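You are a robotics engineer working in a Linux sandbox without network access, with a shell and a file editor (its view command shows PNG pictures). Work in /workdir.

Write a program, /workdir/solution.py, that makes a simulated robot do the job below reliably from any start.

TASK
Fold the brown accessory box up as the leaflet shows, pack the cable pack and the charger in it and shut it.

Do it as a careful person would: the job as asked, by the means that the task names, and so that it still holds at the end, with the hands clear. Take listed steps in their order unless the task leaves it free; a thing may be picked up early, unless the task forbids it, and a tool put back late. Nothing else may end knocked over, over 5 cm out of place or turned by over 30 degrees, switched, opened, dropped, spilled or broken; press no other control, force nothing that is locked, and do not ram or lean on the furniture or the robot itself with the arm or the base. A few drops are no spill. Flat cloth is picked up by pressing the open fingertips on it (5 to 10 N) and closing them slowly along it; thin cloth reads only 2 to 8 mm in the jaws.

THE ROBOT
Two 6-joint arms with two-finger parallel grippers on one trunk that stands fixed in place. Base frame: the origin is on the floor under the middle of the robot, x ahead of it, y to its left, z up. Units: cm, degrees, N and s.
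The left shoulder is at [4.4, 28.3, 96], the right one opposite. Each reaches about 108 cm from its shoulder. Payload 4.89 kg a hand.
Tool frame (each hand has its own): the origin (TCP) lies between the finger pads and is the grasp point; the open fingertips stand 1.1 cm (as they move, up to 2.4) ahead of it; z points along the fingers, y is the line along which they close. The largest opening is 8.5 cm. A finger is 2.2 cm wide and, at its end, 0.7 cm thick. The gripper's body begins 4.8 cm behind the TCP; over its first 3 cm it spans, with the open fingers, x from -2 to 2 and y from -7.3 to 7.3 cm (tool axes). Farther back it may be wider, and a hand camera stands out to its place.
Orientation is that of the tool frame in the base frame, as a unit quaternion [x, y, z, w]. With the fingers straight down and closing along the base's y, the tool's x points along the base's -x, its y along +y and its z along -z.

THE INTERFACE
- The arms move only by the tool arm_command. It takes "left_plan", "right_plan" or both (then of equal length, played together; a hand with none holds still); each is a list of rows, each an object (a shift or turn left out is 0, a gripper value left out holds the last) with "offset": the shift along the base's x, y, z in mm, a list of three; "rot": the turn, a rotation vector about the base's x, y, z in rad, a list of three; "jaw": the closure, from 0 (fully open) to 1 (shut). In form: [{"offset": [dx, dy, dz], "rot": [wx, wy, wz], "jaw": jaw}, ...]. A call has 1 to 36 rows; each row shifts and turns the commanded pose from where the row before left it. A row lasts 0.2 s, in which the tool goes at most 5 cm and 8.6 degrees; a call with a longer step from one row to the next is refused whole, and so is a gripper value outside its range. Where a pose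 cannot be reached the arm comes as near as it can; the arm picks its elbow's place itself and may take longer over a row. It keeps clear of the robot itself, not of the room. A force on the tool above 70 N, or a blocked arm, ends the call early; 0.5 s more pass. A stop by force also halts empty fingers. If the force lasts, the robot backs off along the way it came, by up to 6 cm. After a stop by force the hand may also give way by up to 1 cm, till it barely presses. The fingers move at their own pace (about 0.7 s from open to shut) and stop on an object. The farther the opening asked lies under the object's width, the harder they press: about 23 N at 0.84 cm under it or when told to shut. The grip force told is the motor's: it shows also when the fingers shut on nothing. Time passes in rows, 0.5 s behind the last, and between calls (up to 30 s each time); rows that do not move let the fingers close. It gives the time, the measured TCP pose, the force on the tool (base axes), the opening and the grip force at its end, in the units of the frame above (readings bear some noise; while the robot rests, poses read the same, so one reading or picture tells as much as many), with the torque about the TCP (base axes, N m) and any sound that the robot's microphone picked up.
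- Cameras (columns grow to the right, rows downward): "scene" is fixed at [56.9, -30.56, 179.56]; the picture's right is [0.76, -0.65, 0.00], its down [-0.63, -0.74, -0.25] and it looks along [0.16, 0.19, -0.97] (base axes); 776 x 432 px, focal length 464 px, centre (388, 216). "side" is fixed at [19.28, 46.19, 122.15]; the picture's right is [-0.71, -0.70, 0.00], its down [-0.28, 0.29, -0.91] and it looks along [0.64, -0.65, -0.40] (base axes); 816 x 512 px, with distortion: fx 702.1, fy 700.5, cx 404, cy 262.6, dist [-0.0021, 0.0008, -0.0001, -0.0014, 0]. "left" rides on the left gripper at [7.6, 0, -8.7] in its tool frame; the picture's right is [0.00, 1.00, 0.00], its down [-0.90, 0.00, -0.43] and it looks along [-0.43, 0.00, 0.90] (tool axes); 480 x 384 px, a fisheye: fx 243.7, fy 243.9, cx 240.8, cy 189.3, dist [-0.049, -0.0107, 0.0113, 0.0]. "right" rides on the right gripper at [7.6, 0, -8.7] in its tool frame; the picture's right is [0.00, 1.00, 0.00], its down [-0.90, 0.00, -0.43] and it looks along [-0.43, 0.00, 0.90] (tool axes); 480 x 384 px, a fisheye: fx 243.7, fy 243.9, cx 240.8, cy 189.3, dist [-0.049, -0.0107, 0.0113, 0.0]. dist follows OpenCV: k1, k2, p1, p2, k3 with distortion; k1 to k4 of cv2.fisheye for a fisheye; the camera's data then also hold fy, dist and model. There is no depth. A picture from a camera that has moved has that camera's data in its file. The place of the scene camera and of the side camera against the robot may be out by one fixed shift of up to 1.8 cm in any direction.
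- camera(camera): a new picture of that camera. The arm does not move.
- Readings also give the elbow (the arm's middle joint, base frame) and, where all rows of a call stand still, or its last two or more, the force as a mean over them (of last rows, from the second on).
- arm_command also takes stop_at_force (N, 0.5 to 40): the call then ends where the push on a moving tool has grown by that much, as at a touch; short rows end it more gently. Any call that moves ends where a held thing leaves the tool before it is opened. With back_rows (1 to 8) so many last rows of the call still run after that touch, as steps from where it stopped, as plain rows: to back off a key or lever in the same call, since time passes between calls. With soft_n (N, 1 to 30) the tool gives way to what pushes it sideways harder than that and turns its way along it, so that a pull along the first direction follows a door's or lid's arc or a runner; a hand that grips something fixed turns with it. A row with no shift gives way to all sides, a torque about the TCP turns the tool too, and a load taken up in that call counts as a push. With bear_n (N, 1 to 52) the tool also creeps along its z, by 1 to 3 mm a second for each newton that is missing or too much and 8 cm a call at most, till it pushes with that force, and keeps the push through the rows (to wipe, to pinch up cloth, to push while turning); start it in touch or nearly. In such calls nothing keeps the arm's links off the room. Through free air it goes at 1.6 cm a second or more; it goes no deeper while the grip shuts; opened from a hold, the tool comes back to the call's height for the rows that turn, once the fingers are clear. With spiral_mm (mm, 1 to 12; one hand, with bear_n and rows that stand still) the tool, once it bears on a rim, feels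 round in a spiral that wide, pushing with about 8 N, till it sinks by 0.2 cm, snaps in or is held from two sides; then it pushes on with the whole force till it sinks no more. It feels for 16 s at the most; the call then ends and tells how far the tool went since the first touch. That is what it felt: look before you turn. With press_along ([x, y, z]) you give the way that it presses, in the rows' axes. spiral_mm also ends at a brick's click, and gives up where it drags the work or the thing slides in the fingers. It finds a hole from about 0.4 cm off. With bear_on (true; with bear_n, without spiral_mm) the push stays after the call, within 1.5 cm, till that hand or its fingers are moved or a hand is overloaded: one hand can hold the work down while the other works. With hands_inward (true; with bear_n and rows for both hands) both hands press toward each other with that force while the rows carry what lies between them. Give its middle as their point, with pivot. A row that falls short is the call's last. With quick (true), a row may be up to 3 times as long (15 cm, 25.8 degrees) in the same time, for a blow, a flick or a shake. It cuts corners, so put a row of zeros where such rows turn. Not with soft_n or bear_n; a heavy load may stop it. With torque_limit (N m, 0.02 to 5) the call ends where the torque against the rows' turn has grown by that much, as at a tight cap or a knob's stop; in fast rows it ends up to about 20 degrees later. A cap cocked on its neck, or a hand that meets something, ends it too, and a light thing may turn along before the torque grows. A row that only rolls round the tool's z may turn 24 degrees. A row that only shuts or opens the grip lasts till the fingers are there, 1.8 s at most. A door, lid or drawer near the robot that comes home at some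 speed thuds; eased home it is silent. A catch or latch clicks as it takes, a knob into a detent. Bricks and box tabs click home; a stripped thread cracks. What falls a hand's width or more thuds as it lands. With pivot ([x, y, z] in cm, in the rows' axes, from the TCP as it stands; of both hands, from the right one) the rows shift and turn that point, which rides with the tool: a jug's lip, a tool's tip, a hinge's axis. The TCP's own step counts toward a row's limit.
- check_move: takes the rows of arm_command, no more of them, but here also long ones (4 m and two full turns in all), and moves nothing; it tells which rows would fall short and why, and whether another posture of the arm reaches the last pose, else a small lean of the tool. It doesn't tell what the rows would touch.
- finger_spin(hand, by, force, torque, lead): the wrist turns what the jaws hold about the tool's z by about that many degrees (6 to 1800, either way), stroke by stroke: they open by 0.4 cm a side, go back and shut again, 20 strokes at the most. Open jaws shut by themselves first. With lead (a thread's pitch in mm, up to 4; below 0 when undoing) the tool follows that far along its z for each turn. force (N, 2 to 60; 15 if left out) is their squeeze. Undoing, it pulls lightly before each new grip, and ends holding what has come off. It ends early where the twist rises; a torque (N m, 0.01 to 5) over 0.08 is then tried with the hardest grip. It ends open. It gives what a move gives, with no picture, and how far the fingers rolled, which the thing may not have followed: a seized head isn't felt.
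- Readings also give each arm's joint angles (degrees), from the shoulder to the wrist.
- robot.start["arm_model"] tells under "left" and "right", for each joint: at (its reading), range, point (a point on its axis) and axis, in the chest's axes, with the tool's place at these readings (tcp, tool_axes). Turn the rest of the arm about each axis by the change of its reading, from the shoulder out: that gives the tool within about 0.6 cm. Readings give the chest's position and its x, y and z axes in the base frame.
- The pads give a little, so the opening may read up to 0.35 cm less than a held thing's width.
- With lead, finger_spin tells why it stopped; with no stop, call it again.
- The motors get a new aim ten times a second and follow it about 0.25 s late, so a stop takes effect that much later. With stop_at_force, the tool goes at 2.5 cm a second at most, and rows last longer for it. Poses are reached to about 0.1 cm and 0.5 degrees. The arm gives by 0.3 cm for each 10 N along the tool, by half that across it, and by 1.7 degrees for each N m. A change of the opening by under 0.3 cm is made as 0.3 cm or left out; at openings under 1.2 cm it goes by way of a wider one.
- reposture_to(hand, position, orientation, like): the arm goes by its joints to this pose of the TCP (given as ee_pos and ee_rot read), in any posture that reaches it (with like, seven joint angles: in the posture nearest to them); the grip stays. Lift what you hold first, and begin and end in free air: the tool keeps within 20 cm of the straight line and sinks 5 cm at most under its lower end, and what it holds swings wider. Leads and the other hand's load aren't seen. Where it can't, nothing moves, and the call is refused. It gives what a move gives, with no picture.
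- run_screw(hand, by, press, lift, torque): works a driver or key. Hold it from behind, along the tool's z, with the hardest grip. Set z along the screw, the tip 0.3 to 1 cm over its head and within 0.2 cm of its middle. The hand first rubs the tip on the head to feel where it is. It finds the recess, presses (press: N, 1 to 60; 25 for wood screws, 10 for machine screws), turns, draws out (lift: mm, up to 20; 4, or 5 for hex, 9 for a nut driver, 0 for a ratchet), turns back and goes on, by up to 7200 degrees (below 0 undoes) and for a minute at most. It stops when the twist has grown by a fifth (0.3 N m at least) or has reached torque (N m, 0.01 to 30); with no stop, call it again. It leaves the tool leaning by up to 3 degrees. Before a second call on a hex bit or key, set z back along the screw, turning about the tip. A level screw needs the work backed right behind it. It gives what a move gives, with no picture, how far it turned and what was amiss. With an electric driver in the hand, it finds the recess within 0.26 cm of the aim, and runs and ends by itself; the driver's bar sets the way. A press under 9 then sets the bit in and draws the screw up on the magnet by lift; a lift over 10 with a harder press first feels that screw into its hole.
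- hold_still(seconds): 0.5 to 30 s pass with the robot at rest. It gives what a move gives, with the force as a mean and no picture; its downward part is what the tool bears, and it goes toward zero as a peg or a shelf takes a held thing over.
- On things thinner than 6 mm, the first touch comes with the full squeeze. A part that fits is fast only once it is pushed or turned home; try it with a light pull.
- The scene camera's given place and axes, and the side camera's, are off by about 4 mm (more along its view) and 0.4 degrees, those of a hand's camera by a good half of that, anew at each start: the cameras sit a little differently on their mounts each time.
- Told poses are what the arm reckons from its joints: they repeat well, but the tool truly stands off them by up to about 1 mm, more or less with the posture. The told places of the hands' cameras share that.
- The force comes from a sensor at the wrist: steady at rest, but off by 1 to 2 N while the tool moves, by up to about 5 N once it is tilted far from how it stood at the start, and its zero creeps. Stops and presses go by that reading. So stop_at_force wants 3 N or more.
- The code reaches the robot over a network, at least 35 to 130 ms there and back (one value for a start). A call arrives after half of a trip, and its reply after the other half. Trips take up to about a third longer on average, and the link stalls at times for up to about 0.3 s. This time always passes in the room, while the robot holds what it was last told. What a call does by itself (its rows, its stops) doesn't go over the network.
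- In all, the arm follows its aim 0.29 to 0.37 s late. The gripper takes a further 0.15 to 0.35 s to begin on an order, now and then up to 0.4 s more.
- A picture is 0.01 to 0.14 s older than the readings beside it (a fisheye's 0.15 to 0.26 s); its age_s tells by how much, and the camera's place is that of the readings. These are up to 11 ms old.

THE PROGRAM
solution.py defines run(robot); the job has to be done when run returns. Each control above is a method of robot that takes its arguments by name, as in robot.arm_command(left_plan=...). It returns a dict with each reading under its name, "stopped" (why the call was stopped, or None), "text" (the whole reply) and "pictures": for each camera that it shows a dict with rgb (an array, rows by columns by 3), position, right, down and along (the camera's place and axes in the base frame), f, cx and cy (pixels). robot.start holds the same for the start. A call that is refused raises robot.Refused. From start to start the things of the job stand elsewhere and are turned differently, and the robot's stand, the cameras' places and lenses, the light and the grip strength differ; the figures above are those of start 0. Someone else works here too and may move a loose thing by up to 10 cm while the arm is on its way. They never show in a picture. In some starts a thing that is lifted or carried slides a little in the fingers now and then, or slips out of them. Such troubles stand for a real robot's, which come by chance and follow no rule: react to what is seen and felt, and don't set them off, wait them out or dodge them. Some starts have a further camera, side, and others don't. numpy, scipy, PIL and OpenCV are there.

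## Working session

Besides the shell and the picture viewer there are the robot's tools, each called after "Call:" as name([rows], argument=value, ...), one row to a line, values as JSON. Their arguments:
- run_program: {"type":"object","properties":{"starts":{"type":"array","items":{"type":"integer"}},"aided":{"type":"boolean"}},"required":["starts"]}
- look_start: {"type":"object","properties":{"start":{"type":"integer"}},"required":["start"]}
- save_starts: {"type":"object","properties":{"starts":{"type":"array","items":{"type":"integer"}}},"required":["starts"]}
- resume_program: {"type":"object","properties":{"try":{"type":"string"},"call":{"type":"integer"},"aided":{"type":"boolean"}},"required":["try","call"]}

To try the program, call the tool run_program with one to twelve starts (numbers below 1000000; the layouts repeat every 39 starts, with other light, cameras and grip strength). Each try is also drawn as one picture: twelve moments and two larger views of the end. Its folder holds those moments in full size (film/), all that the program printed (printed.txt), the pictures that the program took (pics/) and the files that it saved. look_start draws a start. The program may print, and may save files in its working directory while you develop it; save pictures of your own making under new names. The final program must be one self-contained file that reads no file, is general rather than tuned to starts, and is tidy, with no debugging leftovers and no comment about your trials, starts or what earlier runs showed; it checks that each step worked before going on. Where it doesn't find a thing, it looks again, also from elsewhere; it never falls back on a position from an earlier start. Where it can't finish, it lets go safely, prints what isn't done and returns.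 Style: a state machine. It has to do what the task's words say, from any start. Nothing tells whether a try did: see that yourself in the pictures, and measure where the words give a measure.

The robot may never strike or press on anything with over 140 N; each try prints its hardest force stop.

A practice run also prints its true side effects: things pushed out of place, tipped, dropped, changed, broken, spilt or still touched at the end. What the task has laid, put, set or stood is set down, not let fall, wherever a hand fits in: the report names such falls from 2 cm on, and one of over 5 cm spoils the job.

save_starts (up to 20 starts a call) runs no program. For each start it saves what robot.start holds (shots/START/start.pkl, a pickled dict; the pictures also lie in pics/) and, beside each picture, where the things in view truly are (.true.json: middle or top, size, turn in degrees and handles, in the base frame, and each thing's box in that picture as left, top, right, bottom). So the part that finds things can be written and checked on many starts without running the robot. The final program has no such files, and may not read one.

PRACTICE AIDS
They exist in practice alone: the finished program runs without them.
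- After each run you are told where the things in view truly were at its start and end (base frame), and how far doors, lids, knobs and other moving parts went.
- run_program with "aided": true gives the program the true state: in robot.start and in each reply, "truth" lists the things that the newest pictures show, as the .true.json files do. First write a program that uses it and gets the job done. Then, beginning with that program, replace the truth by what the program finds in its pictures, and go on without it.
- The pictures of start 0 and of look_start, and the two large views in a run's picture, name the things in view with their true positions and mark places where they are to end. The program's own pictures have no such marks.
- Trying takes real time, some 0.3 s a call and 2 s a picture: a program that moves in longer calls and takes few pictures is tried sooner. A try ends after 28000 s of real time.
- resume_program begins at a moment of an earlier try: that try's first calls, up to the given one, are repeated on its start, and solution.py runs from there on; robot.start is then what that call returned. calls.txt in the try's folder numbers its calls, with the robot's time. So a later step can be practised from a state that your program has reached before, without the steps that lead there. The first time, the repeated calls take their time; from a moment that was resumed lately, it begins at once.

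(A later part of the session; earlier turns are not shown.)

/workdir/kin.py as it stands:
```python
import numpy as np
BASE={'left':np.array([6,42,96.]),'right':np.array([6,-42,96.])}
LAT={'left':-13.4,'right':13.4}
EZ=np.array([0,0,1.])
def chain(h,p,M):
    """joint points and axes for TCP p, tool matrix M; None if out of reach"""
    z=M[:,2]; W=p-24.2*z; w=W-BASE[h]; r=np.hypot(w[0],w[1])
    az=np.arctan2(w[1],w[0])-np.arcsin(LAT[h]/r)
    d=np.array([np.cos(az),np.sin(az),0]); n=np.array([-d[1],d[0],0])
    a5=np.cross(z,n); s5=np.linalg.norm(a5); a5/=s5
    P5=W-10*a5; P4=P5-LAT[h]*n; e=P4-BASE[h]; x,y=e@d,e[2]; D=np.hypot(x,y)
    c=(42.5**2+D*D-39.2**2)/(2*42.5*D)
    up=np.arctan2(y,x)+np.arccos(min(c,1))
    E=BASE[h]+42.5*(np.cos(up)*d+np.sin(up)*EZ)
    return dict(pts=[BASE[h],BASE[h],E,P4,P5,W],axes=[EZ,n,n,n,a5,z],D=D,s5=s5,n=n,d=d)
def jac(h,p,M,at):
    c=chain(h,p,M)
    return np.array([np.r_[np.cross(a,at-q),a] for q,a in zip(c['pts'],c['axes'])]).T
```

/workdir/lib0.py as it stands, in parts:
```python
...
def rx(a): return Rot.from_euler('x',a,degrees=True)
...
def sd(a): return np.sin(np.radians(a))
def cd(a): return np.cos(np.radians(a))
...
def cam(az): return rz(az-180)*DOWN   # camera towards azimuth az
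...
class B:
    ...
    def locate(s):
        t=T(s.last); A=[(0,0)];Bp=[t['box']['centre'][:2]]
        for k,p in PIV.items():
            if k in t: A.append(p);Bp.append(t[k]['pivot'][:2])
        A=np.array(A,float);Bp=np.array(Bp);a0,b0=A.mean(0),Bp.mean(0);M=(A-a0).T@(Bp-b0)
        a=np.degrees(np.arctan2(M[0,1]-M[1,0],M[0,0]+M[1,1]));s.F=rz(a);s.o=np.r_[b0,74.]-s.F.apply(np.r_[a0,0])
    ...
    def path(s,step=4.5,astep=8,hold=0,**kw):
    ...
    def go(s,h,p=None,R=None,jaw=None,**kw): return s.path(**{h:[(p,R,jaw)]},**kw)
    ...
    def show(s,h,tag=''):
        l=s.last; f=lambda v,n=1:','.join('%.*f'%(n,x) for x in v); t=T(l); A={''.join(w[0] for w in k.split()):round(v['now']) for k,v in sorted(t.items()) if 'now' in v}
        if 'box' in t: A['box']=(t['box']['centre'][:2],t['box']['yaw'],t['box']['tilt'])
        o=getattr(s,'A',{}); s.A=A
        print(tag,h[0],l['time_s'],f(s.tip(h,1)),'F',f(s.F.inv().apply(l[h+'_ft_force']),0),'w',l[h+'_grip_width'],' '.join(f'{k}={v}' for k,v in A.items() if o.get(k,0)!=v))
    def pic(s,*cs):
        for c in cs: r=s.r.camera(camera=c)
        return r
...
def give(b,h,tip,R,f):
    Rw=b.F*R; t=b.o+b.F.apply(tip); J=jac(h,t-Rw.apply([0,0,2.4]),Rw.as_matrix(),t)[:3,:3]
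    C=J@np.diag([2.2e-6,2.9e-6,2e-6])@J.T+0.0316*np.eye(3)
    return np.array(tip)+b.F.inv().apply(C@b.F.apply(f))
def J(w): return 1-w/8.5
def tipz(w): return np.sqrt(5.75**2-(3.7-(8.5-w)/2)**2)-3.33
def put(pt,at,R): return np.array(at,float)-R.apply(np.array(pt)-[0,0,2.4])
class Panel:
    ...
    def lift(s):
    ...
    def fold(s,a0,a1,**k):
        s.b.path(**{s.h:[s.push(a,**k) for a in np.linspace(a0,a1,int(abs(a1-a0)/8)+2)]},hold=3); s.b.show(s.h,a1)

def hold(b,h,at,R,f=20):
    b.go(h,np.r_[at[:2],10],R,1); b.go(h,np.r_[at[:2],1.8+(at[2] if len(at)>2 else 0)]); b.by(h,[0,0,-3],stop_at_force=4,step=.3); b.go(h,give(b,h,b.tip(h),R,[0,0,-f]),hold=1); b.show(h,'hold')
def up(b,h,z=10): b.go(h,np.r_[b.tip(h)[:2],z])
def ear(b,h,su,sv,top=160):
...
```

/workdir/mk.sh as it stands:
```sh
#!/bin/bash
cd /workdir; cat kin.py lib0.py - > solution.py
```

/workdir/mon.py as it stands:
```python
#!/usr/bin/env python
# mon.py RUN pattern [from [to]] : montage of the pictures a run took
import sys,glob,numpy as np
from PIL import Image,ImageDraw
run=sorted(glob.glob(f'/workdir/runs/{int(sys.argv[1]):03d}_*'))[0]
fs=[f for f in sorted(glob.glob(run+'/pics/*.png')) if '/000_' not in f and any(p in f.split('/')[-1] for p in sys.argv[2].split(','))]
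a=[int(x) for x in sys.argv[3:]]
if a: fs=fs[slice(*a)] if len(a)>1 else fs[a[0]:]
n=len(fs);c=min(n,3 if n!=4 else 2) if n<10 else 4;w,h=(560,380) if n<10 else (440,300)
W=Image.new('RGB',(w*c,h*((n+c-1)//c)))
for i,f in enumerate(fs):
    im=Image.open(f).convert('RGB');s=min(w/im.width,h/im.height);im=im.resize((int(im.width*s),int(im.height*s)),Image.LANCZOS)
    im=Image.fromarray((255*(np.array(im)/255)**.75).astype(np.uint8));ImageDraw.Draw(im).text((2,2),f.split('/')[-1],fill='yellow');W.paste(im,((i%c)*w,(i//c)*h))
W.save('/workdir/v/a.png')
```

```bash
cd /workdir && cat >> lib0.py <<'E'
def e2(a): return np.array([cd(a),sd(a)])
def chainpts(a,f):
    h0=np.array([8.15,.15]);h1=h0+5.32*e2(a);h2=h1+.66*e2(a+f/2);return h0,h1,h2
def book(a,f,r1,r2,u=0):
    h0,h1,h2=chainpts(a,f);o=h1-r2*e2(a)+.15*e2(a-90);i=h2+r1*e2(a+f)+.15*e2(a+f-90)
    d=i-o;w=np.hypot(*d);lam=np.degrees(np.arctan2(d[1],-d[0]))
    return o,w,lam
def outer(b,o,w,lam,f=(0,0,0),m=0):
    R=rx(-lam)*cam(180);return (give(b,L,put([0,w/2,tipz(w)-m],[0,*o],R),R,f),R,J(w))
E
./mk.sh <<'E'
def run(robot):
    b=B(robot); b.locate()
    up(b,R_,4); b.go(L,[0,22,12],cam(90))
    R=rx(33)*cam(270); b.go(R_,[0,0,12],rx(15)*cam(270)); b.go(R_,[0,11,12],R); hold(b,R_,(0,10.6,.5),R,22)
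    s=Panel(b,L,(0,13.75),270,5.5); s.lift(); b.pic('side'); s.o=s.o+[0,0,.3]; s.fold(95,130); b.pic('side','left')
    s.fold(130,60); b.go(L,[0,19,9],cam(90)); b.show(L); b.pic('side')
    b.go(R_,[0,11,12]); b.go(R_,[0,-3,12],rx(20)*cam(270)); hold(b,R_,(0,-3),rx(20)*cam(270),22)
    w=8.4
    b.path(left=[outer(b,(18,8),w,0),outer(b,(17,7),w,30),outer(b,(15,1.2),w,30),outer(b,(14.6,.4),w,30)]); b.show(L); b.pic('side','left')
    def corner(a,f=70):
        h0,h1,h2=chainpts(a,f);return h2+.15*e2(a+f*.75-90)
    b.path(left=[outer(b,(14,.4),w,30,[0,-7,0])],hold=1,step=.3); b.show(L,'c')
    for a in(5,10,20,30,45):
        b.path(left=[outer(b,corner(a),w,30,[0,-7,3],m=.15+a/100)],step=.4); b.show(L,a)
    b.pic('side','left')
E
cat runs/013_start19/calls.txt | sed -n 48,56p
```

```text
48 97.2 s arm_command
49 98.2 s arm_command
50 100.2 s arm_command
51 103.3 s arm_command
52 105.5 s arm_command
53 106.8 s arm_command
54 107.8 s arm_command
55 109.2 s arm_command
56 109.3 s camera
```

Call:
resume_program(try="runs/013_start19", call=54, aided=true)

```text
start 19: the program ran to its end; ended at 152 s after 36 calls; force stops 0; side effects: ab box is still touched; ab box roll is still touched; picture: runs/014_start19/film.png
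truly, at the start (base frame, cm): brown accessory box middle [67.8, -17.6, 74.1], turned -178.0 degrees; cable pack middle [75.3, 26.3, 75.0], turned 67.0 degrees; brown accessory box inside top [67.8, -17.7, 74.3], turned -178.0 degrees; charger middle [62.7, 13.4, 75.1], turned 91.0 degrees; brown accessory box lid middle [68.5, -38.7, 74.1], turned to 0.0 degrees (shut 90.0, open 0.0); brown accessory box back wall middle [68.2, -28.4, 74.1], turned to -0.0 degrees (shut 90.0, open 0.0); brown accessory box lid flap middle [68.9, -48.5, 74.1], turned to 0.0 degrees (shut 90.0, open 0.0); brown accessory box right lid wing middle [56.8, -39.4, 74.1], turned to 0.0 degrees (shut 90.0, open 0.0); brown accessory box left lid wing middle [80.3, -38.6, 74.1], turned to 0.0 degrees (shut 90.0, open 0.0); brown accessory box right back ear middle [55.4, -28.8, 74.1], turned to 0.0 degrees (shut 90.0, open 0.0); brown accessory box left back ear middle [80.9, -27.8, 74.1], turned to 0.0 degrees (shut 90.0, open 0.0); brown accessory box right side middle [54.9, -18.0, 74.1], turned to 0.0 degrees (shut 90.0, open 0.0); brown accessory box left side middle [80.6, -17.1, 74.1], turned to 0.0 degrees (shut 90.0, open 0.0); brown accessory box inner wall middle [67.1, -0.8, 74.1], turned to -0.0 degrees (shut 90.0, open 0.0); brown accessory box wall top middle [67.2, -3.8, 74.1], turned to -0.0 degrees (shut 90.0, open 0.0); brown accessory box front wall middle [67.3, -6.7, 74.1], turned to -0.0 degrees (shut 90.0, open 0.0)
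truly, at the end (base frame, cm): brown accessory box middle [67.8, -17.6, 74.1], turned -178.0 degrees; cable pack middle [75.3, 26.3, 75.0], turned 67.0 degrees; brown accessory box inside top [67.8, -17.7, 74.3], turned -178.0 degrees; charger middle [62.7, 13.4, 75.1], turned 91.0 degrees; brown accessory box inner wall middle [67.4, -6.7, 80.7], turned to 2.5 degrees (shut 90.0, open 0.0); brown accessory box wall top middle [67.3, -5.6, 78.0], turned to 68.4 degrees (shut 90.0, open 0.0); brown accessory box front wall middle [67.4, -7.4, 75.9], turned to 41.8 degrees (shut 90.0, open 0.0); brown accessory box back wall middle [68.1, -28.4, 74.1], turned to 0.0 degrees (shut 90.0, open 0.0); brown accessory box right front ear middle [59.2, -9.6, 77.6], turned to 81.6 degrees (shut 90.0, open 0.0); brown accessory box left front ear middle [75.7, -9.0, 77.6], turned to 81.3 degrees (shut 90.0, open 0.0); brown accessory box left back ear middle [76.3, -25.5, 77.6], turned to 82.0 degrees (shut 90.0, open 0.0); brown accessory box right back ear middle [59.8, -26.2, 77.6], turned to 80.4 degrees (shut 90.0, open 0.0); brown accessory box right side middle [56.7, -18.0, 76.7], turned to 70.9 degrees (shut 90.0, open 0.0); brown accessory box left side middle [78.8, -17.2, 76.7], turned to 70.8 degrees (shut 90.0, open 0.0); brown accessory box lid middle [68.5, -38.7, 74.1], turned to -0.0 degrees (shut 90.0, open 0.0); brown accessory box right lid wing middle [56.8, -39.5, 74.2], turned to 0.0 degrees (shut 90.0, open 0.0)
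truly, parts that move: brown accessory box lid turns from 90 (shut) to 0 (open) degrees: 0 at the start, 0 to 0 on the way, -0 at the end; brown accessory box back wall turns from 90 (shut) to 0 (open) degrees: -0 at the start, -0 to -0 on the way, 0 at the end; brown accessory box lid flap turns from 90 (shut) to 0 (open) degrees: 0 at the start, 0 to 0 on the way, 0 at the end; brown accessory box right lid wing turns from 90 (shut) to 0 (open) degrees: 0 at the start, 0 to 0 on the way, 0 at the end; brown accessory box left lid wing turns from 90 (shut) to 0 (open) degrees: 0 at the start, 0 to 0 on the way, 0 at the end; brown accessory box right back ear turns from 90 (shut) to 0 (open) degrees: 0 at the start, 0 to 80.4 on the way, 80.4 at the end; brown accessory box left back ear turns from 90 (shut) to 0 (open) degrees: 0 at the start, 0 to 82 on the way, 82 at the end; brown accessory box right side turns from 90 (shut) to 0 (open) degrees: 0 at the start, 0 to 71 on the way, 70.9 at the end
hold r 117.4 0.1,10.6,0.8 F 1,1,20 w 0.0 lbe=82 lfe=81 ls=71 rbe=80 rfe=82 rs=71 box=([67.8, -17.6], -178.0, 0)
lift l 125.6 -0.1,14.9,4.4 F 0,4,2 w 1.99 iw=13 wt=76
130 l 128.2 -0.0,12.2,4.0 F 0,7,8 w 1.99 iw=12 wt=112
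60 l 131.5 -0.1,17.0,4.2 F 0,0,1 w 1.99 iw=3 wt=64
 l 132.6 -0.0,19.0,9.0 F 0,-0,0 w 1.99 iw=2 wt=59
hold r 140.0 0.0,-3.0,0.6 F 1,2,21 w 0.0 
 l 144.4 -0.1,10.4,1.4 F 0,1,1 w 8.4 
c l 146.0 -0.1,9.5,1.4 F 0,1,1 w 8.4 iw=3 wt=65
5 l 147.1 -0.1,9.5,1.9 F 1,1,0 w 8.4 fw=3 iw=2 wt=62
10 l 148.1 -0.1,9.4,2.4 F 2,2,-1 w 8.4 fw=8
20 l 149.3 -0.1,9.1,3.2 F 0,4,-2 w 8.44 fw=16
30 l 150.6 -0.1,8.6,4.0 F -0,5,-1 w 8.47 fw=26 wt=64
45 l 152.0 -0.1,7.5,5.3 F 0,6,2 w 8.47 fw=42 wt=68
```

```bash
cd /workdir && python mon.py 14 side,left && tail -2 runs/014_start19/calls.txt
```

```text
89 152.1 s camera
90 152.1 s camera
```

View /workdir/v/a.png

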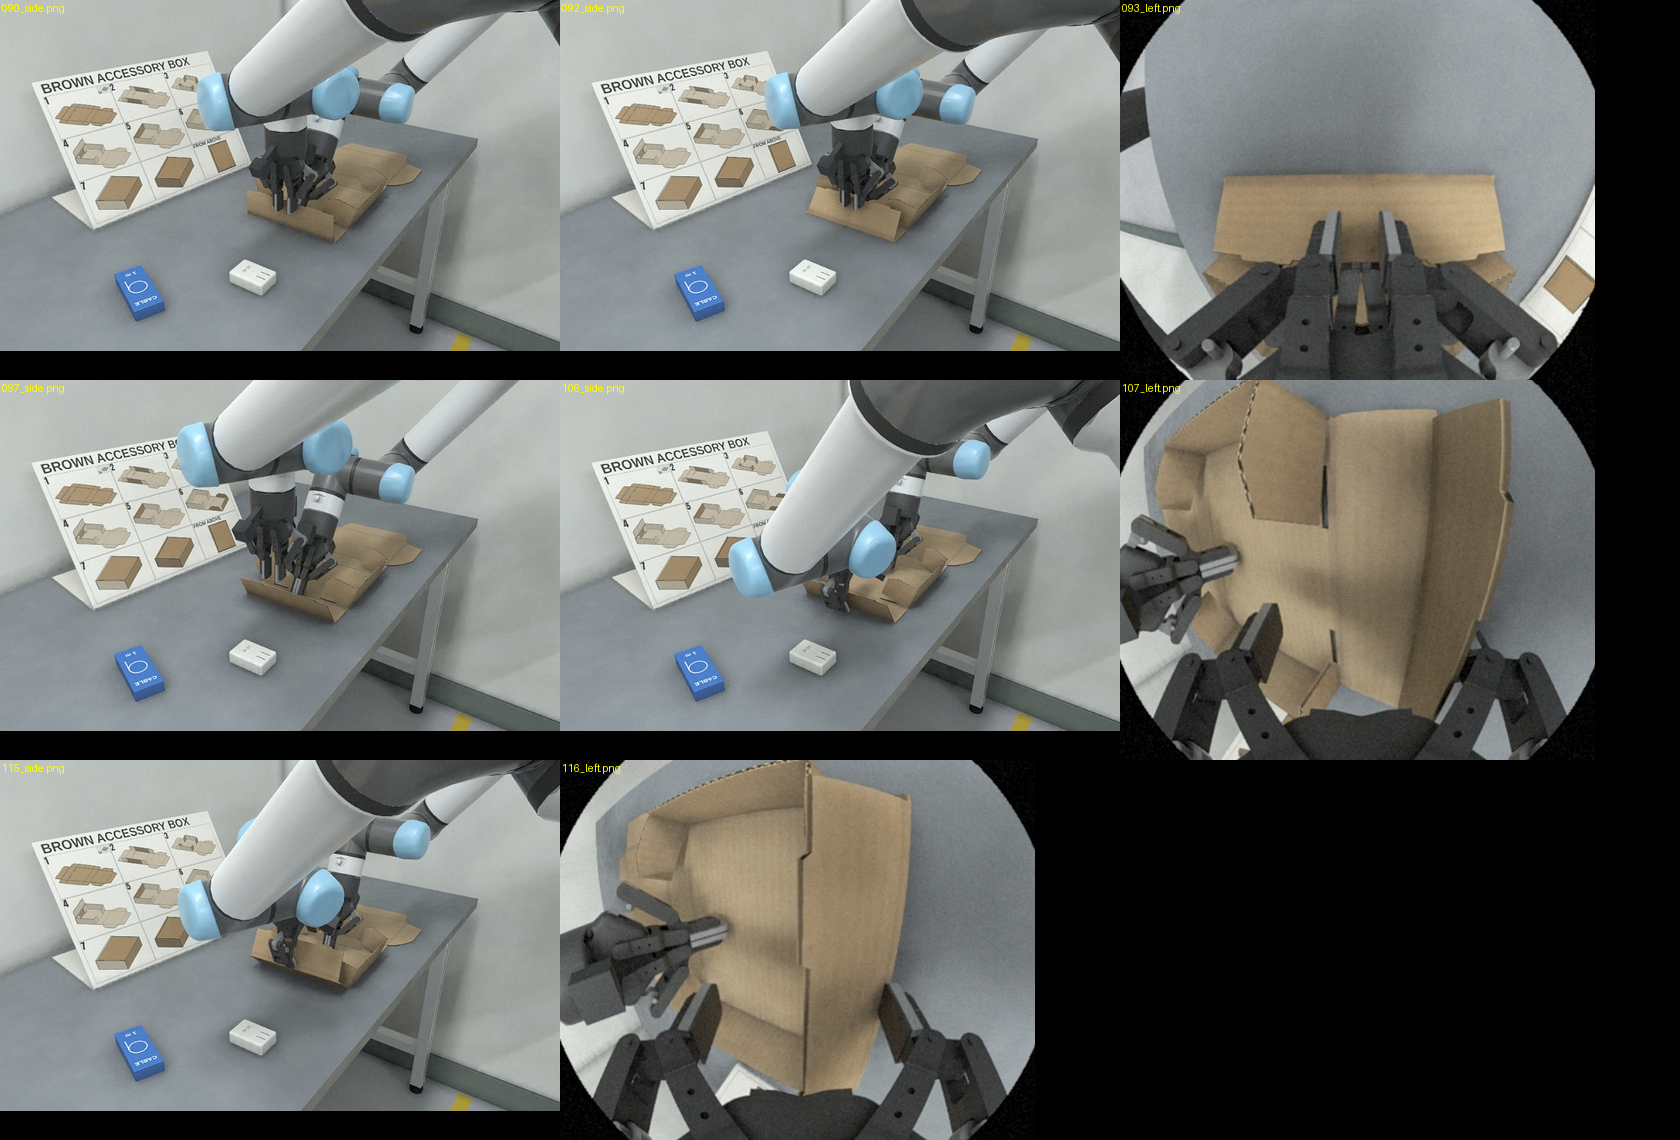

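```bash
cd /workdir && sed -i 's/h2=h1+.66\*e2(a+f\/2)/h2=h1+.66*e2(a+min(f,92))/' lib0.py && ./mk.sh <<'E'
def run(robot):
    b=B(robot); b.locate(); w=8.4
    for a,r,lam in((55,.7,32),(65,.9,35),(75,1,40),(80,1,48),(85,1,50)):
        o,_,_=book(a,60,4,r); b.path(left=[outer(b,o,w,lam,[0,-5,0])],step=.5); b.show(L,a)
    b.pic('left')
    o,w,lam=book(85,60,3.5,1); print(w,lam); b.path(left=[outer(b,o,w,50,[0,-5,0])],step=.3,hold=2); b.show(L,'over'); b.pic('left')
    for a,f,r1,r2 in((85,65,3.5,1),(85,80,3.5,1.2),(86,95,3.5,1.5),(87,110,3.5,2),(88,125,3.4,2.5),(89,140,3.3,3),(90,155,3.2,3.2),(90,168,3.2,3.2)):
        o,w,lam=book(a,f,r1,r2); b.path(left=[outer(b,o,w,lam,[0,-3,-4])],step=.3,astep=4,hold=2); b.show(L,(f,round(w,1),round(lam)))
        if f in(95,125,155): b.pic('left','right')
E
```

```text
(no output)
```

Call:
resume_program(try="runs/014_start19", call=88, aided=true)

```text
start 19: the program ran to its end; ended at 173 s after 22 calls; force stops 0; side effects: ab box is still touched; ab box inner is still touched; picture: runs/015_start19/film.png
truly, at the start (base frame, cm): brown accessory box middle [67.8, -17.6, 74.1], turned -178.0 degrees; cable pack middle [75.3, 26.3, 75.0], turned 67.0 degrees; brown accessory box inside top [67.8, -17.7, 74.3], turned -178.0 degrees; charger middle [62.7, 13.4, 75.1], turned 91.0 degrees; brown accessory box lid middle [68.5, -38.7, 74.1], turned to 0.0 degrees (shut 90.0, open 0.0); brown accessory box back wall middle [68.2, -28.4, 74.1], turned to -0.0 degrees (shut 90.0, open 0.0); brown accessory box lid flap middle [68.9, -48.5, 74.1], turned to 0.0 degrees (shut 90.0, open 0.0); brown accessory box right lid wing middle [56.8, -39.4, 74.1], turned to 0.0 degrees (shut 90.0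, open 0.0); brown accessory box left lid wing middle [80.3, -38.6, 74.1], turned to 0.0 degrees (shut 90.0, open 0.0); brown accessory box right back ear middle [55.4, -28.8, 74.1], turned to 0.0 degrees (shut 90.0, open 0.0); brown accessory box left back ear middle [80.9, -27.8, 74.1], turned to 0.0 degrees (shut 90.0, open 0.0); brown accessory box right side middle [54.9, -18.0, 74.1], turned to 0.0 degrees (shut 90.0, open 0.0); brown accessory box left side middle [80.6, -17.1, 74.1], turned to 0.0 degrees (shut 90.0, open 0.0); brown accessory box inner wall middle [67.1, -0.8, 74.1], turned to -0.0 degrees (shut 90.0, open 0.0); brown accessory box wall top middle [67.2, -3.8, 74.1], turned to -0.0 degrees (shut 90.0, open 0.0); brown accessory box front wall middle [67.3, -6.7, 74.1], turned to -0.0 degrees (shut 90.0, open 0.0)
truly, at the end (base frame, cm): brown accessory box middle [67.8, -17.6, 74.1], turned -178.0 degrees; cable pack middle [75.3, 26.3, 75.0], turned 67.0 degrees; brown accessory box inside top [67.8, -17.7, 74.3], turned -178.0 degrees; charger middle [62.7, 13.4, 75.1], turned 91.0 degrees; brown accessory box inner wall middle [67.6, -11.7, 79.3], turned to 9.8 degrees (shut 90.0, open 0.0); brown accessory box wall top middle [67.5, -8.8, 79.4], turned to 94.0 degrees (shut 90.0, open 0.0); brown accessory box front wall middle [67.5, -8.9, 76.8], turned to 79.4 degrees (shut 90.0, open 0.0); brown accessory box back wall middle [68.1, -28.4, 74.1], turned to 0.0 degrees (shut 90.0, open 0.0); brown accessory box left back ear middle [75.2, -25.5, 76.7], turned to 82.0 degrees (shut 90.0, open 0.0); brown accessory box right back ear middle [60.9, -26.1, 76.7], turned to 80.4 degrees (shut 90.0, open 0.0); brown accessory box left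 front ear middle [75.2, -11.1, 76.7], turned to 123.4 degrees (shut 90.0, open 0.0); brown accessory box right front ear middle [60.0, -11.6, 76.7], turned to 122.6 degrees (shut 90.0, open 0.0); brown accessory box right side middle [57.7, -17.9, 76.8], turned to 91.9 degrees (shut 90.0, open 0.0); brown accessory box left side middle [77.8, -17.2, 76.8], turned to 91.9 degrees (shut 90.0, open 0.0); brown accessory box lid middle [68.5, -38.7, 74.2], turned to -0.0 degrees (shut 90.0, open 0.0); brown accessory box right lid wing middle [56.8, -39.4, 74.2], turned to 0.0 degrees (shut 90.0, open 0.0)
truly, parts that move: brown accessory box lid turns from 90 (shut) to 0 (open) degrees: 0 at the start, 0 to 0 on the way, -0 at the end; brown accessory box back wall turns from 90 (shut) to 0 (open) degrees: -0 at the start, -0 to -0 on the way, 0 at the end; brown accessory box lid flap turns from 90 (shut) to 0 (open) degrees: 0 at the start, 0 to 0 on the way, 0 at the end; brown accessory box right lid wing turns from 90 (shut) to 0 (open) degrees: 0 at the start, 0 to 0 on the way, 0 at the end; brown accessory box left lid wing turns from 90 (shut) to 0 (open) degrees: 0 at the start, 0 to 0 on the way, 0 at the end; brown accessory box right back ear turns from 90 (shut) to 0 (open) degrees: 0 at the start, 0 to 80.4 on the way, 80.4 at the end; brown accessory box left back ear turns from 90 (shut) to 0 (open) degrees: 0 at the start, 0 to 82 on the way, 82 at the end; brown accessory box right side turns from 90 (shut) to 0 (open) degrees: 0 at the start, 0 to 91.9 on the way, 91.9 at the end
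55 l 153.0 -0.1,7.1,5.4 F -9,13,11 w 8.57 fw=44 iw=2 lbe=82 lfe=81 ls=71 rbe=80 rfe=82 rs=71 wt=95 box=([67.8, -17.6], -178.0, 0)
65 l 154.1 -0.0,6.1,5.9 F -5,6,8 w 8.47 fw=68 iw=1 lfe=86 rfe=86 wt=74
75 l 155.1 -0.0,5.4,6.3 F -1,5,6 w 8.44 fw=77 lfe=91 rfe=91 wt=64
80 l 156.1 -0.0,5.3,6.9 F -2,3,5 w 8.44 fw=81 lfe=95 rfe=95 wt=61
85 l 157.0 0.0,5.0,7.1 F -2,4,6 w 8.44 fw=84 lfe=99 rfe=99 wt=59
4.881465694344098 46.11478473076357
over l 159.5 0.1,6.8,6.4 F 2,2,4 w 5.07 fw=80 lfe=94 ls=70 rfe=94 rs=70 wt=61
(65, np.float64(4.8), 42) l 161.2 0.1,6.7,6.0 F 2,1,6 w 5.07 iw=2 lfe=100 ls=71 rfe=100 rs=71 wt=68
(80, np.float64(4.7), 31) l 162.8 0.1,6.4,5.6 F 0,-0,10 w 4.96 fw=84 iw=5 lfe=111 ls=74 rfe=111 rs=74 wt=72
(95, np.float64(4.5), 21) l 164.4 0.1,6.1,5.3 F -2,-4,16 w 4.85 fw=88 iw=6 lfe=122 ls=79 rfe=122 rs=79 wt=76
(110, np.float64(4.3), 16) l 166.2 0.1,6.1,4.7 F -2,-3,17 w 4.71 fw=89 lfe=132 ls=89 rfe=131 rs=89 wt=86
(125, np.float64(3.7), 12) l 167.7 0.1,6.0,4.8 F -2,-5,29 w 4.28 iw=7 lfe=133 ls=92 rfe=132 rs=92 wt=88
(140, np.float64(3.1), 11) l 169.8 0.1,5.9,4.9 F -5,-12,39 w 3.72 fw=88 lfe=132 rfe=131 wt=89
(155, np.float64(2.3), 8) l 171.2 0.1,6.1,5.0 F -4,-16,45 w 3.51 fw=86 lfe=130 rfe=129 wt=91
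(168, np.float64(1.6), 3) l 173.4 0.1,6.1,5.2 F -6,-20,52 w 2.13 fw=79 iw=10 lfe=124 rfe=123 wt=94
```

```bash
cd /workdir && python mon.py 15 right,left && cat runs/011_start19/printed.txt | cut -c1-220 | head -30; sed -n '/^def run/,$p' runs/011_start19/solution.py; sed -n '/^def run/,$p' runs/010_start19/solution.py; wc -l runs/01[01]*/calls.txt
```

```text
hold l t 9.1 cmd [-0.16  3.03 -0.33] at [-0.01  2.94  0.72] F [ 0.6  1.2 19.6] w 0.0 ([67.8, -17.6, 74.1], -178.0, 0) 
lift r t 16.7 cmd [-11.26  -4.01   4.21] at [-11.39  -3.98   4.37] F [-2.7 -0.2  2.5] w 2.03 ([67.8, -17.6, 74.1], -178.0, 0) rs=89.9
136 r t 19.3 cmd [-8.32 -4.    3.04] at [-8.36 -3.97  3.25] F [-2.3 -0.   3.3] w 2.03 ([67.8, -17.6, 74.1], -178.0, 0) rs=134.3
90 r t 22.0 cmd [-11.4   -4.     4.27] at [-11.45  -4.02   4.39] F [-0.3  0.6  0.1] w 2.03 ([67.8, -17.6, 74.1], -178.0, 0) rs=89.3
 r t 24.1 cmd [-13.9  -4.   10. ] at [-13.93  -3.97  10.11] F [ 0.2  0.4 -0.1] w 2.03 ([67.8, -17.6, 74.1], -178.0, 0) rs=70.5
lift r t 32.6 cmd [11.23 -3.99  4.13] at [11.34 -3.97  4.4 ] F [ 4.2 -0.2  1.9] w 2.03 ([67.7, -17.6, 74.1], -178.0, 0) ls=90.2 rs=70.5
136 r t 35.2 cmd [ 8.29 -4.    2.99] at [ 8.34 -3.94  3.29] F [ 1.8 -0.5  3.7] w 2.03 ([67.7, -17.6, 74.1], -178.0, 0) ls=134 rs=70.5
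90 r t 38.0 cmd [11.4  -4.    4.27] at [11.44 -3.95  4.4 ] F [ 0.9  0.1 -0.1] w 2.03 ([67.7, -17.6, 74.1], -178.0, 0) ls=89 rs=70.5
 r t 39.8 cmd [13.9 -4.  10. ] at [13.85 -3.93 10.06] F [ 0.7 -0.3 -0.3] w 2.03 ([67.7, -17.6, 74.1], -178.0, 0) ls=70.3 rs=70.5
ear r t 47.3 cmd [ 8.52 -4.38  2.8 ] at [ 8.57 -4.29  2.88] F [ 0.   0.  -0.2] w 0.0 ([67.7, -17.6, 74.1], -178.0, 0) lbe=156.2 ls=61.4 rs=70.5
ear r t 49.5 cmd [  7.75 -10.94   9.8 ] at [  7.88 -10.87   9.88] F [ 0.2 -0.1 -0.4] w 0.0 ([67.7, -17.6, 74.1], -178.0, 0) lbe=82 ls=61.3 rs=70.5
ear r t 56.5 cmd [-8.52 -4.38  2.8 ] at [-8.35 -4.31  2.92] F [ 1.4 -0.3  0.4] w 0.0 ([67.7, -17.6, 74.1], -178.0, 0) lbe=82 ls=61.3 rbe=153.8 rs=63.2
ear r t 58.7 cmd [ -7.75 -10.94   9.8 ] at [ -7.61 -10.87   9.87] F [-0.2 -0.2 -0.5] w 0.0 ([67.7, -17.6, 74.1], -178.0, 0) lbe=82 ls=61.3 rbe=80.4 rs=63.2
hold r t 67.5 cmd [-0.03 -2.91 -0.15] at [ 0.11 -2.93  0.69] F [ 1.5 -0.6 19.7] w 0.0 ([67.7, -17.6, 74.1], -178.0, 0) lbe=82 ls=61.3 rbe=80.4 rs=63.2
ear l t 73.4 cmd [8.52 4.38 2.8 ] at [8.52 4.43 2.89] F [0.1 0.1 0.6] w 0.0 ([67.7, -17.6, 74.1], -178.0, 0) lbe=82 lfe=155.2 ls=62 rbe=80.4 rs=63.2
ear l t 75.6 cmd [ 7.75 10.94  9.8 ] at [ 7.72 11.01  9.85] F [-0.3  0.2  0.1] w 0.0 ([67.7, -17.6, 74.1], -178.0, 0) lbe=82 lfe=81.3 ls=61.8 rbe=80.4 rs=63.2
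  >> stops so far: 1, the hardest at 113 N | stopped in row 4 (left hand): the force on the tool passed its limit at 113 N (the readings are from after the stop); the commanded pose is now the measured one
ear l t 79.3 cmd [-13.38  11.26   4.11] at [-13.38  11.26   4.11] F [-1.7  1.5  3.4] w 0.0 ([67.7, -17.6, 74.1], -178.0, 0) lbe=82 lfe=81.3 ls=61.8 rbe=80.4 rs=62.3
  >> stops so far: 2, the hardest at 113 N | stopped in row 3 (left hand): the force on the tool passed its limit at 80 N (the readings are from after the stop); the commanded pose is now the measured one
ear l t 80.4 cmd [-10.68   7.99   4.57] at [-10.68   7.99   4.57] F [-1.6 -0.4  4.4] w 0.0 ([69.0, -18.9, 74.2], -178.0, 0) fw=0.7 lbe=81.7 lfe=81 ls=61.8 rbe=80.1 rfe=0.6 rs=77.4
  >> stops so far: 2, the hardest at 113 N
 l t 82.7 cmd [ 0. 21. 10.] at [-0.16 20.93  9.97] F [-0.4 -0.2  0.1] w 0.0 ([69.4, -18.7, 74.1], 180.0, 0) fw=0.5 lbe=81.6 lfe=81 ls=61.8 rbe=80.1 rfe=0.8 rs=70.7
def run(robot):
    b=B(robot); b.locate()
    b.go(R_,[-18,-10,12],cam(180))
    hold(b,L,[0,3],rx(-25)*cam(90)); b.pic('left')
    for su in(-1,1):
        w=Panel(b,R_,(su*10.15,-4),90+su*90,5.32,su>0); w.lift(); w.fold(90,136); b.pic('side'); w.fold(136,90,f=0); b.by(R_,[su*2.5,0,0]); up(b,R_); b.show(R_)
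    for su in(1,-1): ear(b,R_,su,-1)
    b.pic('side')
    up(b,L); b.go(L,[0,15,10],cam(90))
    hold(b,R_,[0,-3],rx(25)*cam(270))
    for su in(1,-1): ear(b,L,su,1)
    b.go(L,[0,21,10],cam(90)); b.pic('side','left','right'); b.show(L)
def run(robot):
    b=B(robot); out=[]
    b.path(left=[([55,8,28],rx(-90-25.5)*cam(270),0)],right=[([55,-14,16],cam(270),0)])
    for az,j in((270,0),(270,1),(180,1),(180,0)):
        b.go(R_,None,cam(az),j,hold=8)
        out.append((b.pic('left')['pictures']['left'],b.last['right_ee_pos'],b.last['right_ee_rot'],b.last['right_grip_width']))
    pickle.dump(out,open('hand.pkl','wb'))
    b.path(left=[([55,12,16],cam(180),1)],right=[([55,-22,16],cam(180),1)])
    for la,ra in((180,180),(90,270),(270,270)):
        b.path(left=[(None,cam(la))],right=[(None,cam(ra))])
        r=robot.check_move(right_plan=[{'offset':[0,10,0]}]*32); print(la,ra,r['text'][:500])
    for i in range(6):
        b.by(R_,[0,3,0]); b.show(R_)
  22 runs/010_start19/calls.txt
  47 runs/011_start19/calls.txt
  69 total
```

View /workdir/v/a.png

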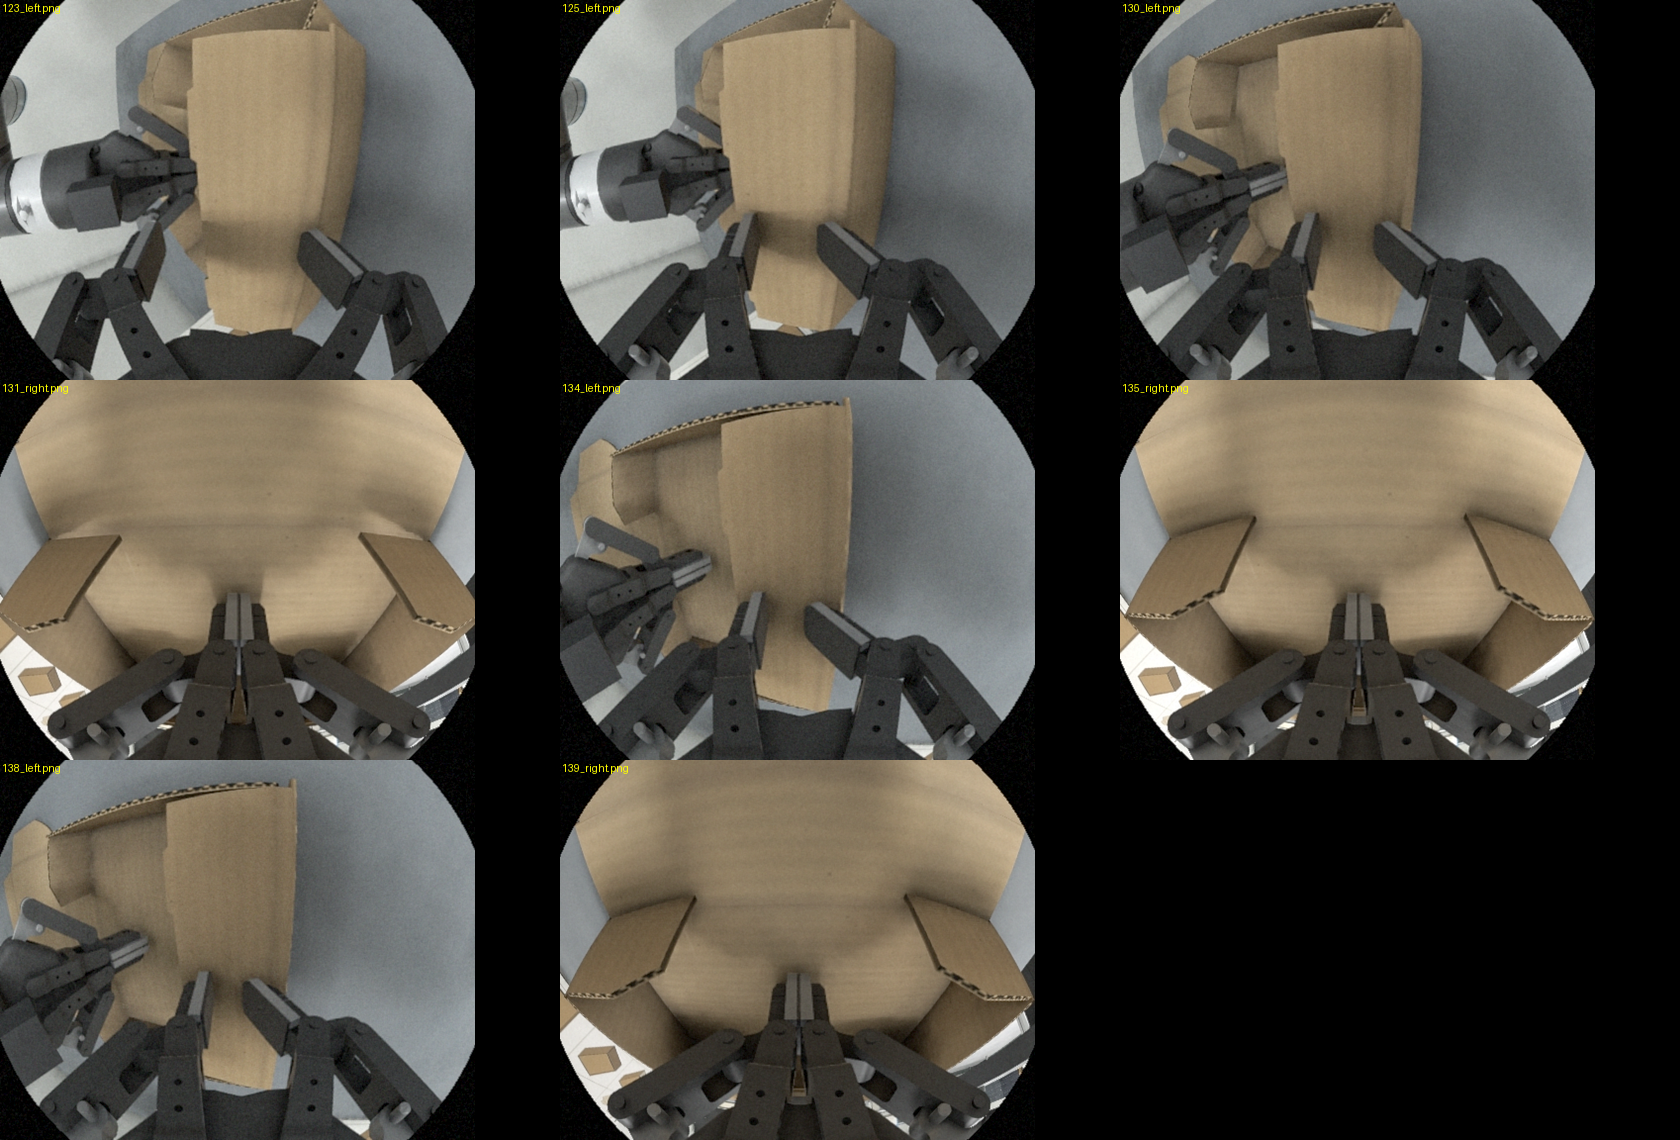

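```bash
cd /workdir && grep -n "39.8" runs/011_start19/calls.txt; ./mk.sh <<'E'
def run(robot):
    b=B(robot); b.locate()
    for su in(1,-1): ear(b,R_,su,-1,100)
    up(b,L); b.go(L,[0,15,10],cam(90))
    hold(b,R_,[0,-3],rx(25)*cam(270))
    for su in(1,-1): ear(b,L,su,1,97)
    up(b,R_,4); b.go(L,[0,22,12],cam(90))
    R=rx(33)*cam(270); b.go(R_,[0,0,12],rx(15)*cam(270)); b.go(R_,[0,11,12],R); hold(b,R_,(0,10.3,.5),R,22)
    s=Panel(b,L,(0,13.47),270,5.78); s.lift(); s.fold(95,135); b.pic('side','left')
    s.fold(135,60); b.go(L,[0,19,9],cam(90)); b.show(L); b.pic('side')
    b.go(R_,[0,11,12]); b.go(R_,[0,-3,12],rx(20)*cam(270)); hold(b,R_,(0,-3),rx(20)*cam(270),22)
    w=8.4
    b.path(left=[outer(b,(18,8),w,0),outer(b,(17,7),w,30),outer(b,(15,1.2),w,30),outer(b,(14.4,.4),w,30)]); b.show(L)
    def corner(a): return chainpts(a,60)[1]+.4*e2(a+35)
    b.path(left=[outer(b,corner(0),w,30,[0,-7,0])],hold=1,step=.3); b.show(L,'c')
    b.path(left=[outer(b,corner(a),w,30,[0,-7,3]) for a in(5,10,20,30,40,48)],step=.4); b.show(L); b.pic('left')
    b.path(left=[outer(b,corner(a),w,30) for a in(35,20)]+[outer(b,(15,1.5),w,30),outer(b,(14.5,.6),w,30)],step=.6); b.show(L); b.pic('left','side')
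    b.path(left=[outer(b,chainpts(a,60)[1]+.15*e2(a-60),w,30,[0,-3,2],m=1.1) for a in(12,20,30,40,50,60)],step=.4); b.show(L); b.pic('left')
    for a,r,lam in((70,1,35),(80,1,42),(88,.9,52)):
        o,_,_=book(a,60,4,r); b.path(left=[outer(b,o,w,lam,[0,-8,0])],step=.5); b.show(L,a)
    b.pic('left')
E
```

```text
24:24 39.8 s arm_command
```

Call:
resume_program(try="runs/011_start19", call=24, aided=true)

```text
start 19: the program ran to its end; ended at 152 s after 59 calls; force stops 0; side effects: ab box is still touched; ab box front is still touched; picture: runs/016_start19/film.png
truly, at the start (base frame, cm): brown accessory box middle [67.8, -17.6, 74.1], turned -178.0 degrees; cable pack middle [75.3, 26.3, 75.0], turned 67.0 degrees; brown accessory box inside top [67.8, -17.7, 74.3], turned -178.0 degrees; charger middle [62.7, 13.4, 75.1], turned 91.0 degrees; brown accessory box lid middle [68.5, -38.7, 74.1], turned to 0.0 degrees (shut 90.0, open 0.0); brown accessory box back wall middle [68.2, -28.4, 74.1], turned to -0.0 degrees (shut 90.0, open 0.0); brown accessory box lid flap middle [68.9, -48.5, 74.1], turned to 0.0 degrees (shut 90.0, open 0.0); brown accessory box right lid wing middle [56.8, -39.4, 74.1], turned to 0.0 degrees (shut 90.0, open 0.0); brown accessory box left lid wing middle [80.3, -38.6, 74.1], turned to 0.0 degrees (shut 90.0, open 0.0); brown accessory box right back ear middle [55.4, -28.8, 74.1], turned to 0.0 degrees (shut 90.0, open 0.0); brown accessory box left back ear middle [80.9, -27.8, 74.1], turned to 0.0 degrees (shut 90.0, open 0.0); brown accessory box right side middle [54.9, -18.0, 74.1], turned to 0.0 degrees (shut 90.0, open 0.0); brown accessory box left side middle [80.6, -17.1, 74.1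], turned to 0.0 degrees (shut 90.0, open 0.0); brown accessory box inner wall middle [67.1, -0.8, 74.1], turned to -0.0 degrees (shut 90.0, open 0.0); brown accessory box wall top middle [67.2, -3.8, 74.1], turned to -0.0 degrees (shut 90.0, open 0.0); brown accessory box front wall middle [67.3, -6.7, 74.1], turned to -0.0 degrees (shut 90.0, open 0.0)
truly, at the end (base frame, cm): brown accessory box middle [67.7, -17.6, 74.1], turned -178.0 degrees; cable pack middle [75.3, 26.3, 75.0], turned 67.0 degrees; brown accessory box inside top [67.7, -17.8, 74.3], turned -178.0 degrees; charger middle [62.7, 13.4, 75.1], turned 91.0 degrees; brown accessory box inner wall middle [67.5, -11.3, 81.9], turned to 0.0 degrees (shut 90.0, open 0.0); brown accessory box wall top middle [67.4, -9.3, 79.7], turned to 44.6 degrees (shut 90.0, open 0.0); brown accessory box front wall middle [67.4, -9.3, 76.8], turned to 86.2 degrees (shut 90.0, open 0.0); brown accessory box back wall middle [68.2, -28.4, 74.1], turned to 0.0 degrees (shut 90.0, open 0.0); brown accessory box right front ear middle [58.3, -10.6, 78.0], turned to 99.3 degrees (shut 90.0, open 0.0); brown accessory box left front ear middle [76.7, -9.9, 78.0], turned to 99.3 degrees (shut 90.0, open 0.0); brown accessory box right back ear middle [58.4, -27.7, 77.6], turned to 49.7 degrees (shut 90.0, open 0.0); brown accessory box left back ear middle [77.9, -27.0, 77.6], turned to 49.5 degrees (shut 90.0, open 0.0); brown accessory box right side middle [56.1, -18.1, 76.4], turned to 56.4 degrees (shut 90.0, open 0.0); brown accessory box left side middle [79.4, -17.2, 76.4], turned to 56.4 degrees (shut 90.0, open 0.0); brown accessory box lid middle [68.5, -38.7, 74.1], turned to -0.0 degrees (shut 90.0, open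 0.0); brown accessory box right lid wing middle [56.8, -39.5, 74.2], turned to 0.0 degrees (shut 90.0, open 0.0)
truly, parts that move: brown accessory box lid turns from 90 (shut) to 0 (open) degrees: 0 at the start, 0 to 0 on the way, -0 at the end; brown accessory box back wall turns from 90 (shut) to 0 (open) degrees: -0 at the start, -0.1 to -0 on the way, 0 at the end; brown accessory box lid flap turns from 90 (shut) to 0 (open) degrees: 0 at the start, 0 to 0 on the way, 0 at the end; brown accessory box right lid wing turns from 90 (shut) to 0 (open) degrees: 0 at the start, 0 to 0 on the way, 0 at the end; brown accessory box left lid wing turns from 90 (shut) to 0 (open) degrees: 0 at the start, 0 to 0 on the way, 0 at the end; brown accessory box right back ear turns from 90 (shut) to 0 (open) degrees: 0 at the start, -0.3 to 99 on the way, 49.7 at the end; brown accessory box left back ear turns from 90 (shut) to 0 (open) degrees: 0 at the start, 0 to 97.5 on the way, 49.5 at the end; brown accessory box right side turns from 90 (shut) to 0 (open) degrees: 0 at the start, 0 to 134.3 on the way, 56.4 at the end
ear r 50.5 6.7,-8.6,2.9 F 0,-1,1 w 0.0 lbe=98 ls=81 rs=70 box=([67.7, -17.6], -178.0, 0)
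ear r 53.6 7.8,-11.0,9.8 F -0,0,-0 w 0.0 lbe=50 ls=70
ear r 63.1 -6.7,-8.5,2.9 F 0,-1,0 w 0.0 rbe=99 rs=81
ear r 65.3 -7.8,-11.0,9.9 F -0,-0,-0 w 0.0 rbe=50 rs=71
hold r 74.1 -0.1,-3.0,0.7 F -1,-1,20 w 0.0 
ear l 83.4 6.7,8.8,2.9 F 1,1,0 w 0.0 lfe=94 ls=83
ear l 85.6 7.7,11.0,9.8 F 0,-0,-0 w 0.0 lfe=48 ls=71
ear l 95.8 -6.7,8.9,2.8 F -0,1,1 w 0.0 rfe=94 rs=83
ear l 98.0 -7.8,11.0,9.8 F -0,0,-0 w 0.0 rfe=47 rs=71
hold r 108.2 0.0,10.3,0.8 F 2,-1,21 w 0.0 
lift l 116.9 -0.0,14.7,4.7 F 1,3,2 w 1.96 iw=12 wt=80
135 l 119.6 0.2,11.9,4.6 F -0,9,21 w 1.96 iw=10 lfe=69 ls=66 rfe=69 rs=66 wt=113
60 l 123.1 -0.0,16.9,4.2 F 1,1,0 w 1.99 iw=2 lfe=48 rfe=47 wt=65
 l 124.3 0.0,19.0,9.0 F 0,0,0 w 1.99 iw=1 wt=60
hold r 131.9 0.0,-3.0,0.6 F -0,-0,21 w 0.0 
 l 136.3 0.0,10.2,1.5 F -0,1,1 w 8.4 
c l 137.8 0.0,9.4,1.5 F 2,4,2 w 8.44 iw=2 wt=66
 l 141.4 0.0,7.4,5.6 F 0,5,-0 w 8.47 fw=44 iw=0 lfe=60 ls=60 rfe=60 rs=60
 l 144.5 0.0,10.3,1.6 F 1,1,1 w 8.4 fw=18 lfe=48 rfe=47 wt=60
 l 149.1 0.0,6.1,4.8 F 2,4,-3 w 8.44 fw=59 lfe=70 ls=56 rfe=70 rs=56 wt=51
70 l 150.2 0.0,5.5,5.6 F 1,5,-0 w 8.47 fw=70 lfe=81 rfe=81 wt=48
80 l 151.2 0.0,4.9,6.3 F 1,6,1 w 8.47 fw=80 lfe=92 rfe=92 wt=46
88 l 152.3 -0.0,4.8,7.1 F -0,6,-1 w 8.47 fw=86 lfe=99 rfe=99 wt=45
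```

```bash
cd /workdir && python mon.py 16 side,left; cat runs/016_start19/printed.txt | head -8; tail -12 runs/016_start19/calls.txt
```

```text
ear r 50.5 6.7,-8.6,2.9 F 0,-1,1 w 0.0 lbe=98 ls=81 rs=70 box=([67.7, -17.6], -178.0, 0)
ear r 53.6 7.8,-11.0,9.8 F -0,0,-0 w 0.0 lbe=50 ls=70
ear r 63.1 -6.7,-8.5,2.9 F 0,-1,0 w 0.0 rbe=99 rs=81
ear r 65.3 -7.8,-11.0,9.9 F -0,-0,-0 w 0.0 rbe=50 rs=71
hold r 74.1 -0.1,-3.0,0.7 F -1,-1,20 w 0.0 
ear l 83.4 6.7,8.8,2.9 F 1,1,0 w 0.0 lfe=94 ls=83
ear l 85.6 7.7,11.0,9.8 F 0,-0,-0 w 0.0 lfe=48 ls=71
ear l 95.8 -6.7,8.9,2.8 F -0,1,1 w 0.0 rfe=94 rs=83
72 137.8 s arm_command
73 141.4 s arm_command
74 141.5 s camera
75 144.5 s arm_command
76 144.6 s camera
77 144.6 s camera
78 149.1 s arm_command
79 149.2 s camera
80 150.2 s arm_command
81 151.2 s arm_command
82 152.3 s arm_command
83 152.3 s camera
```

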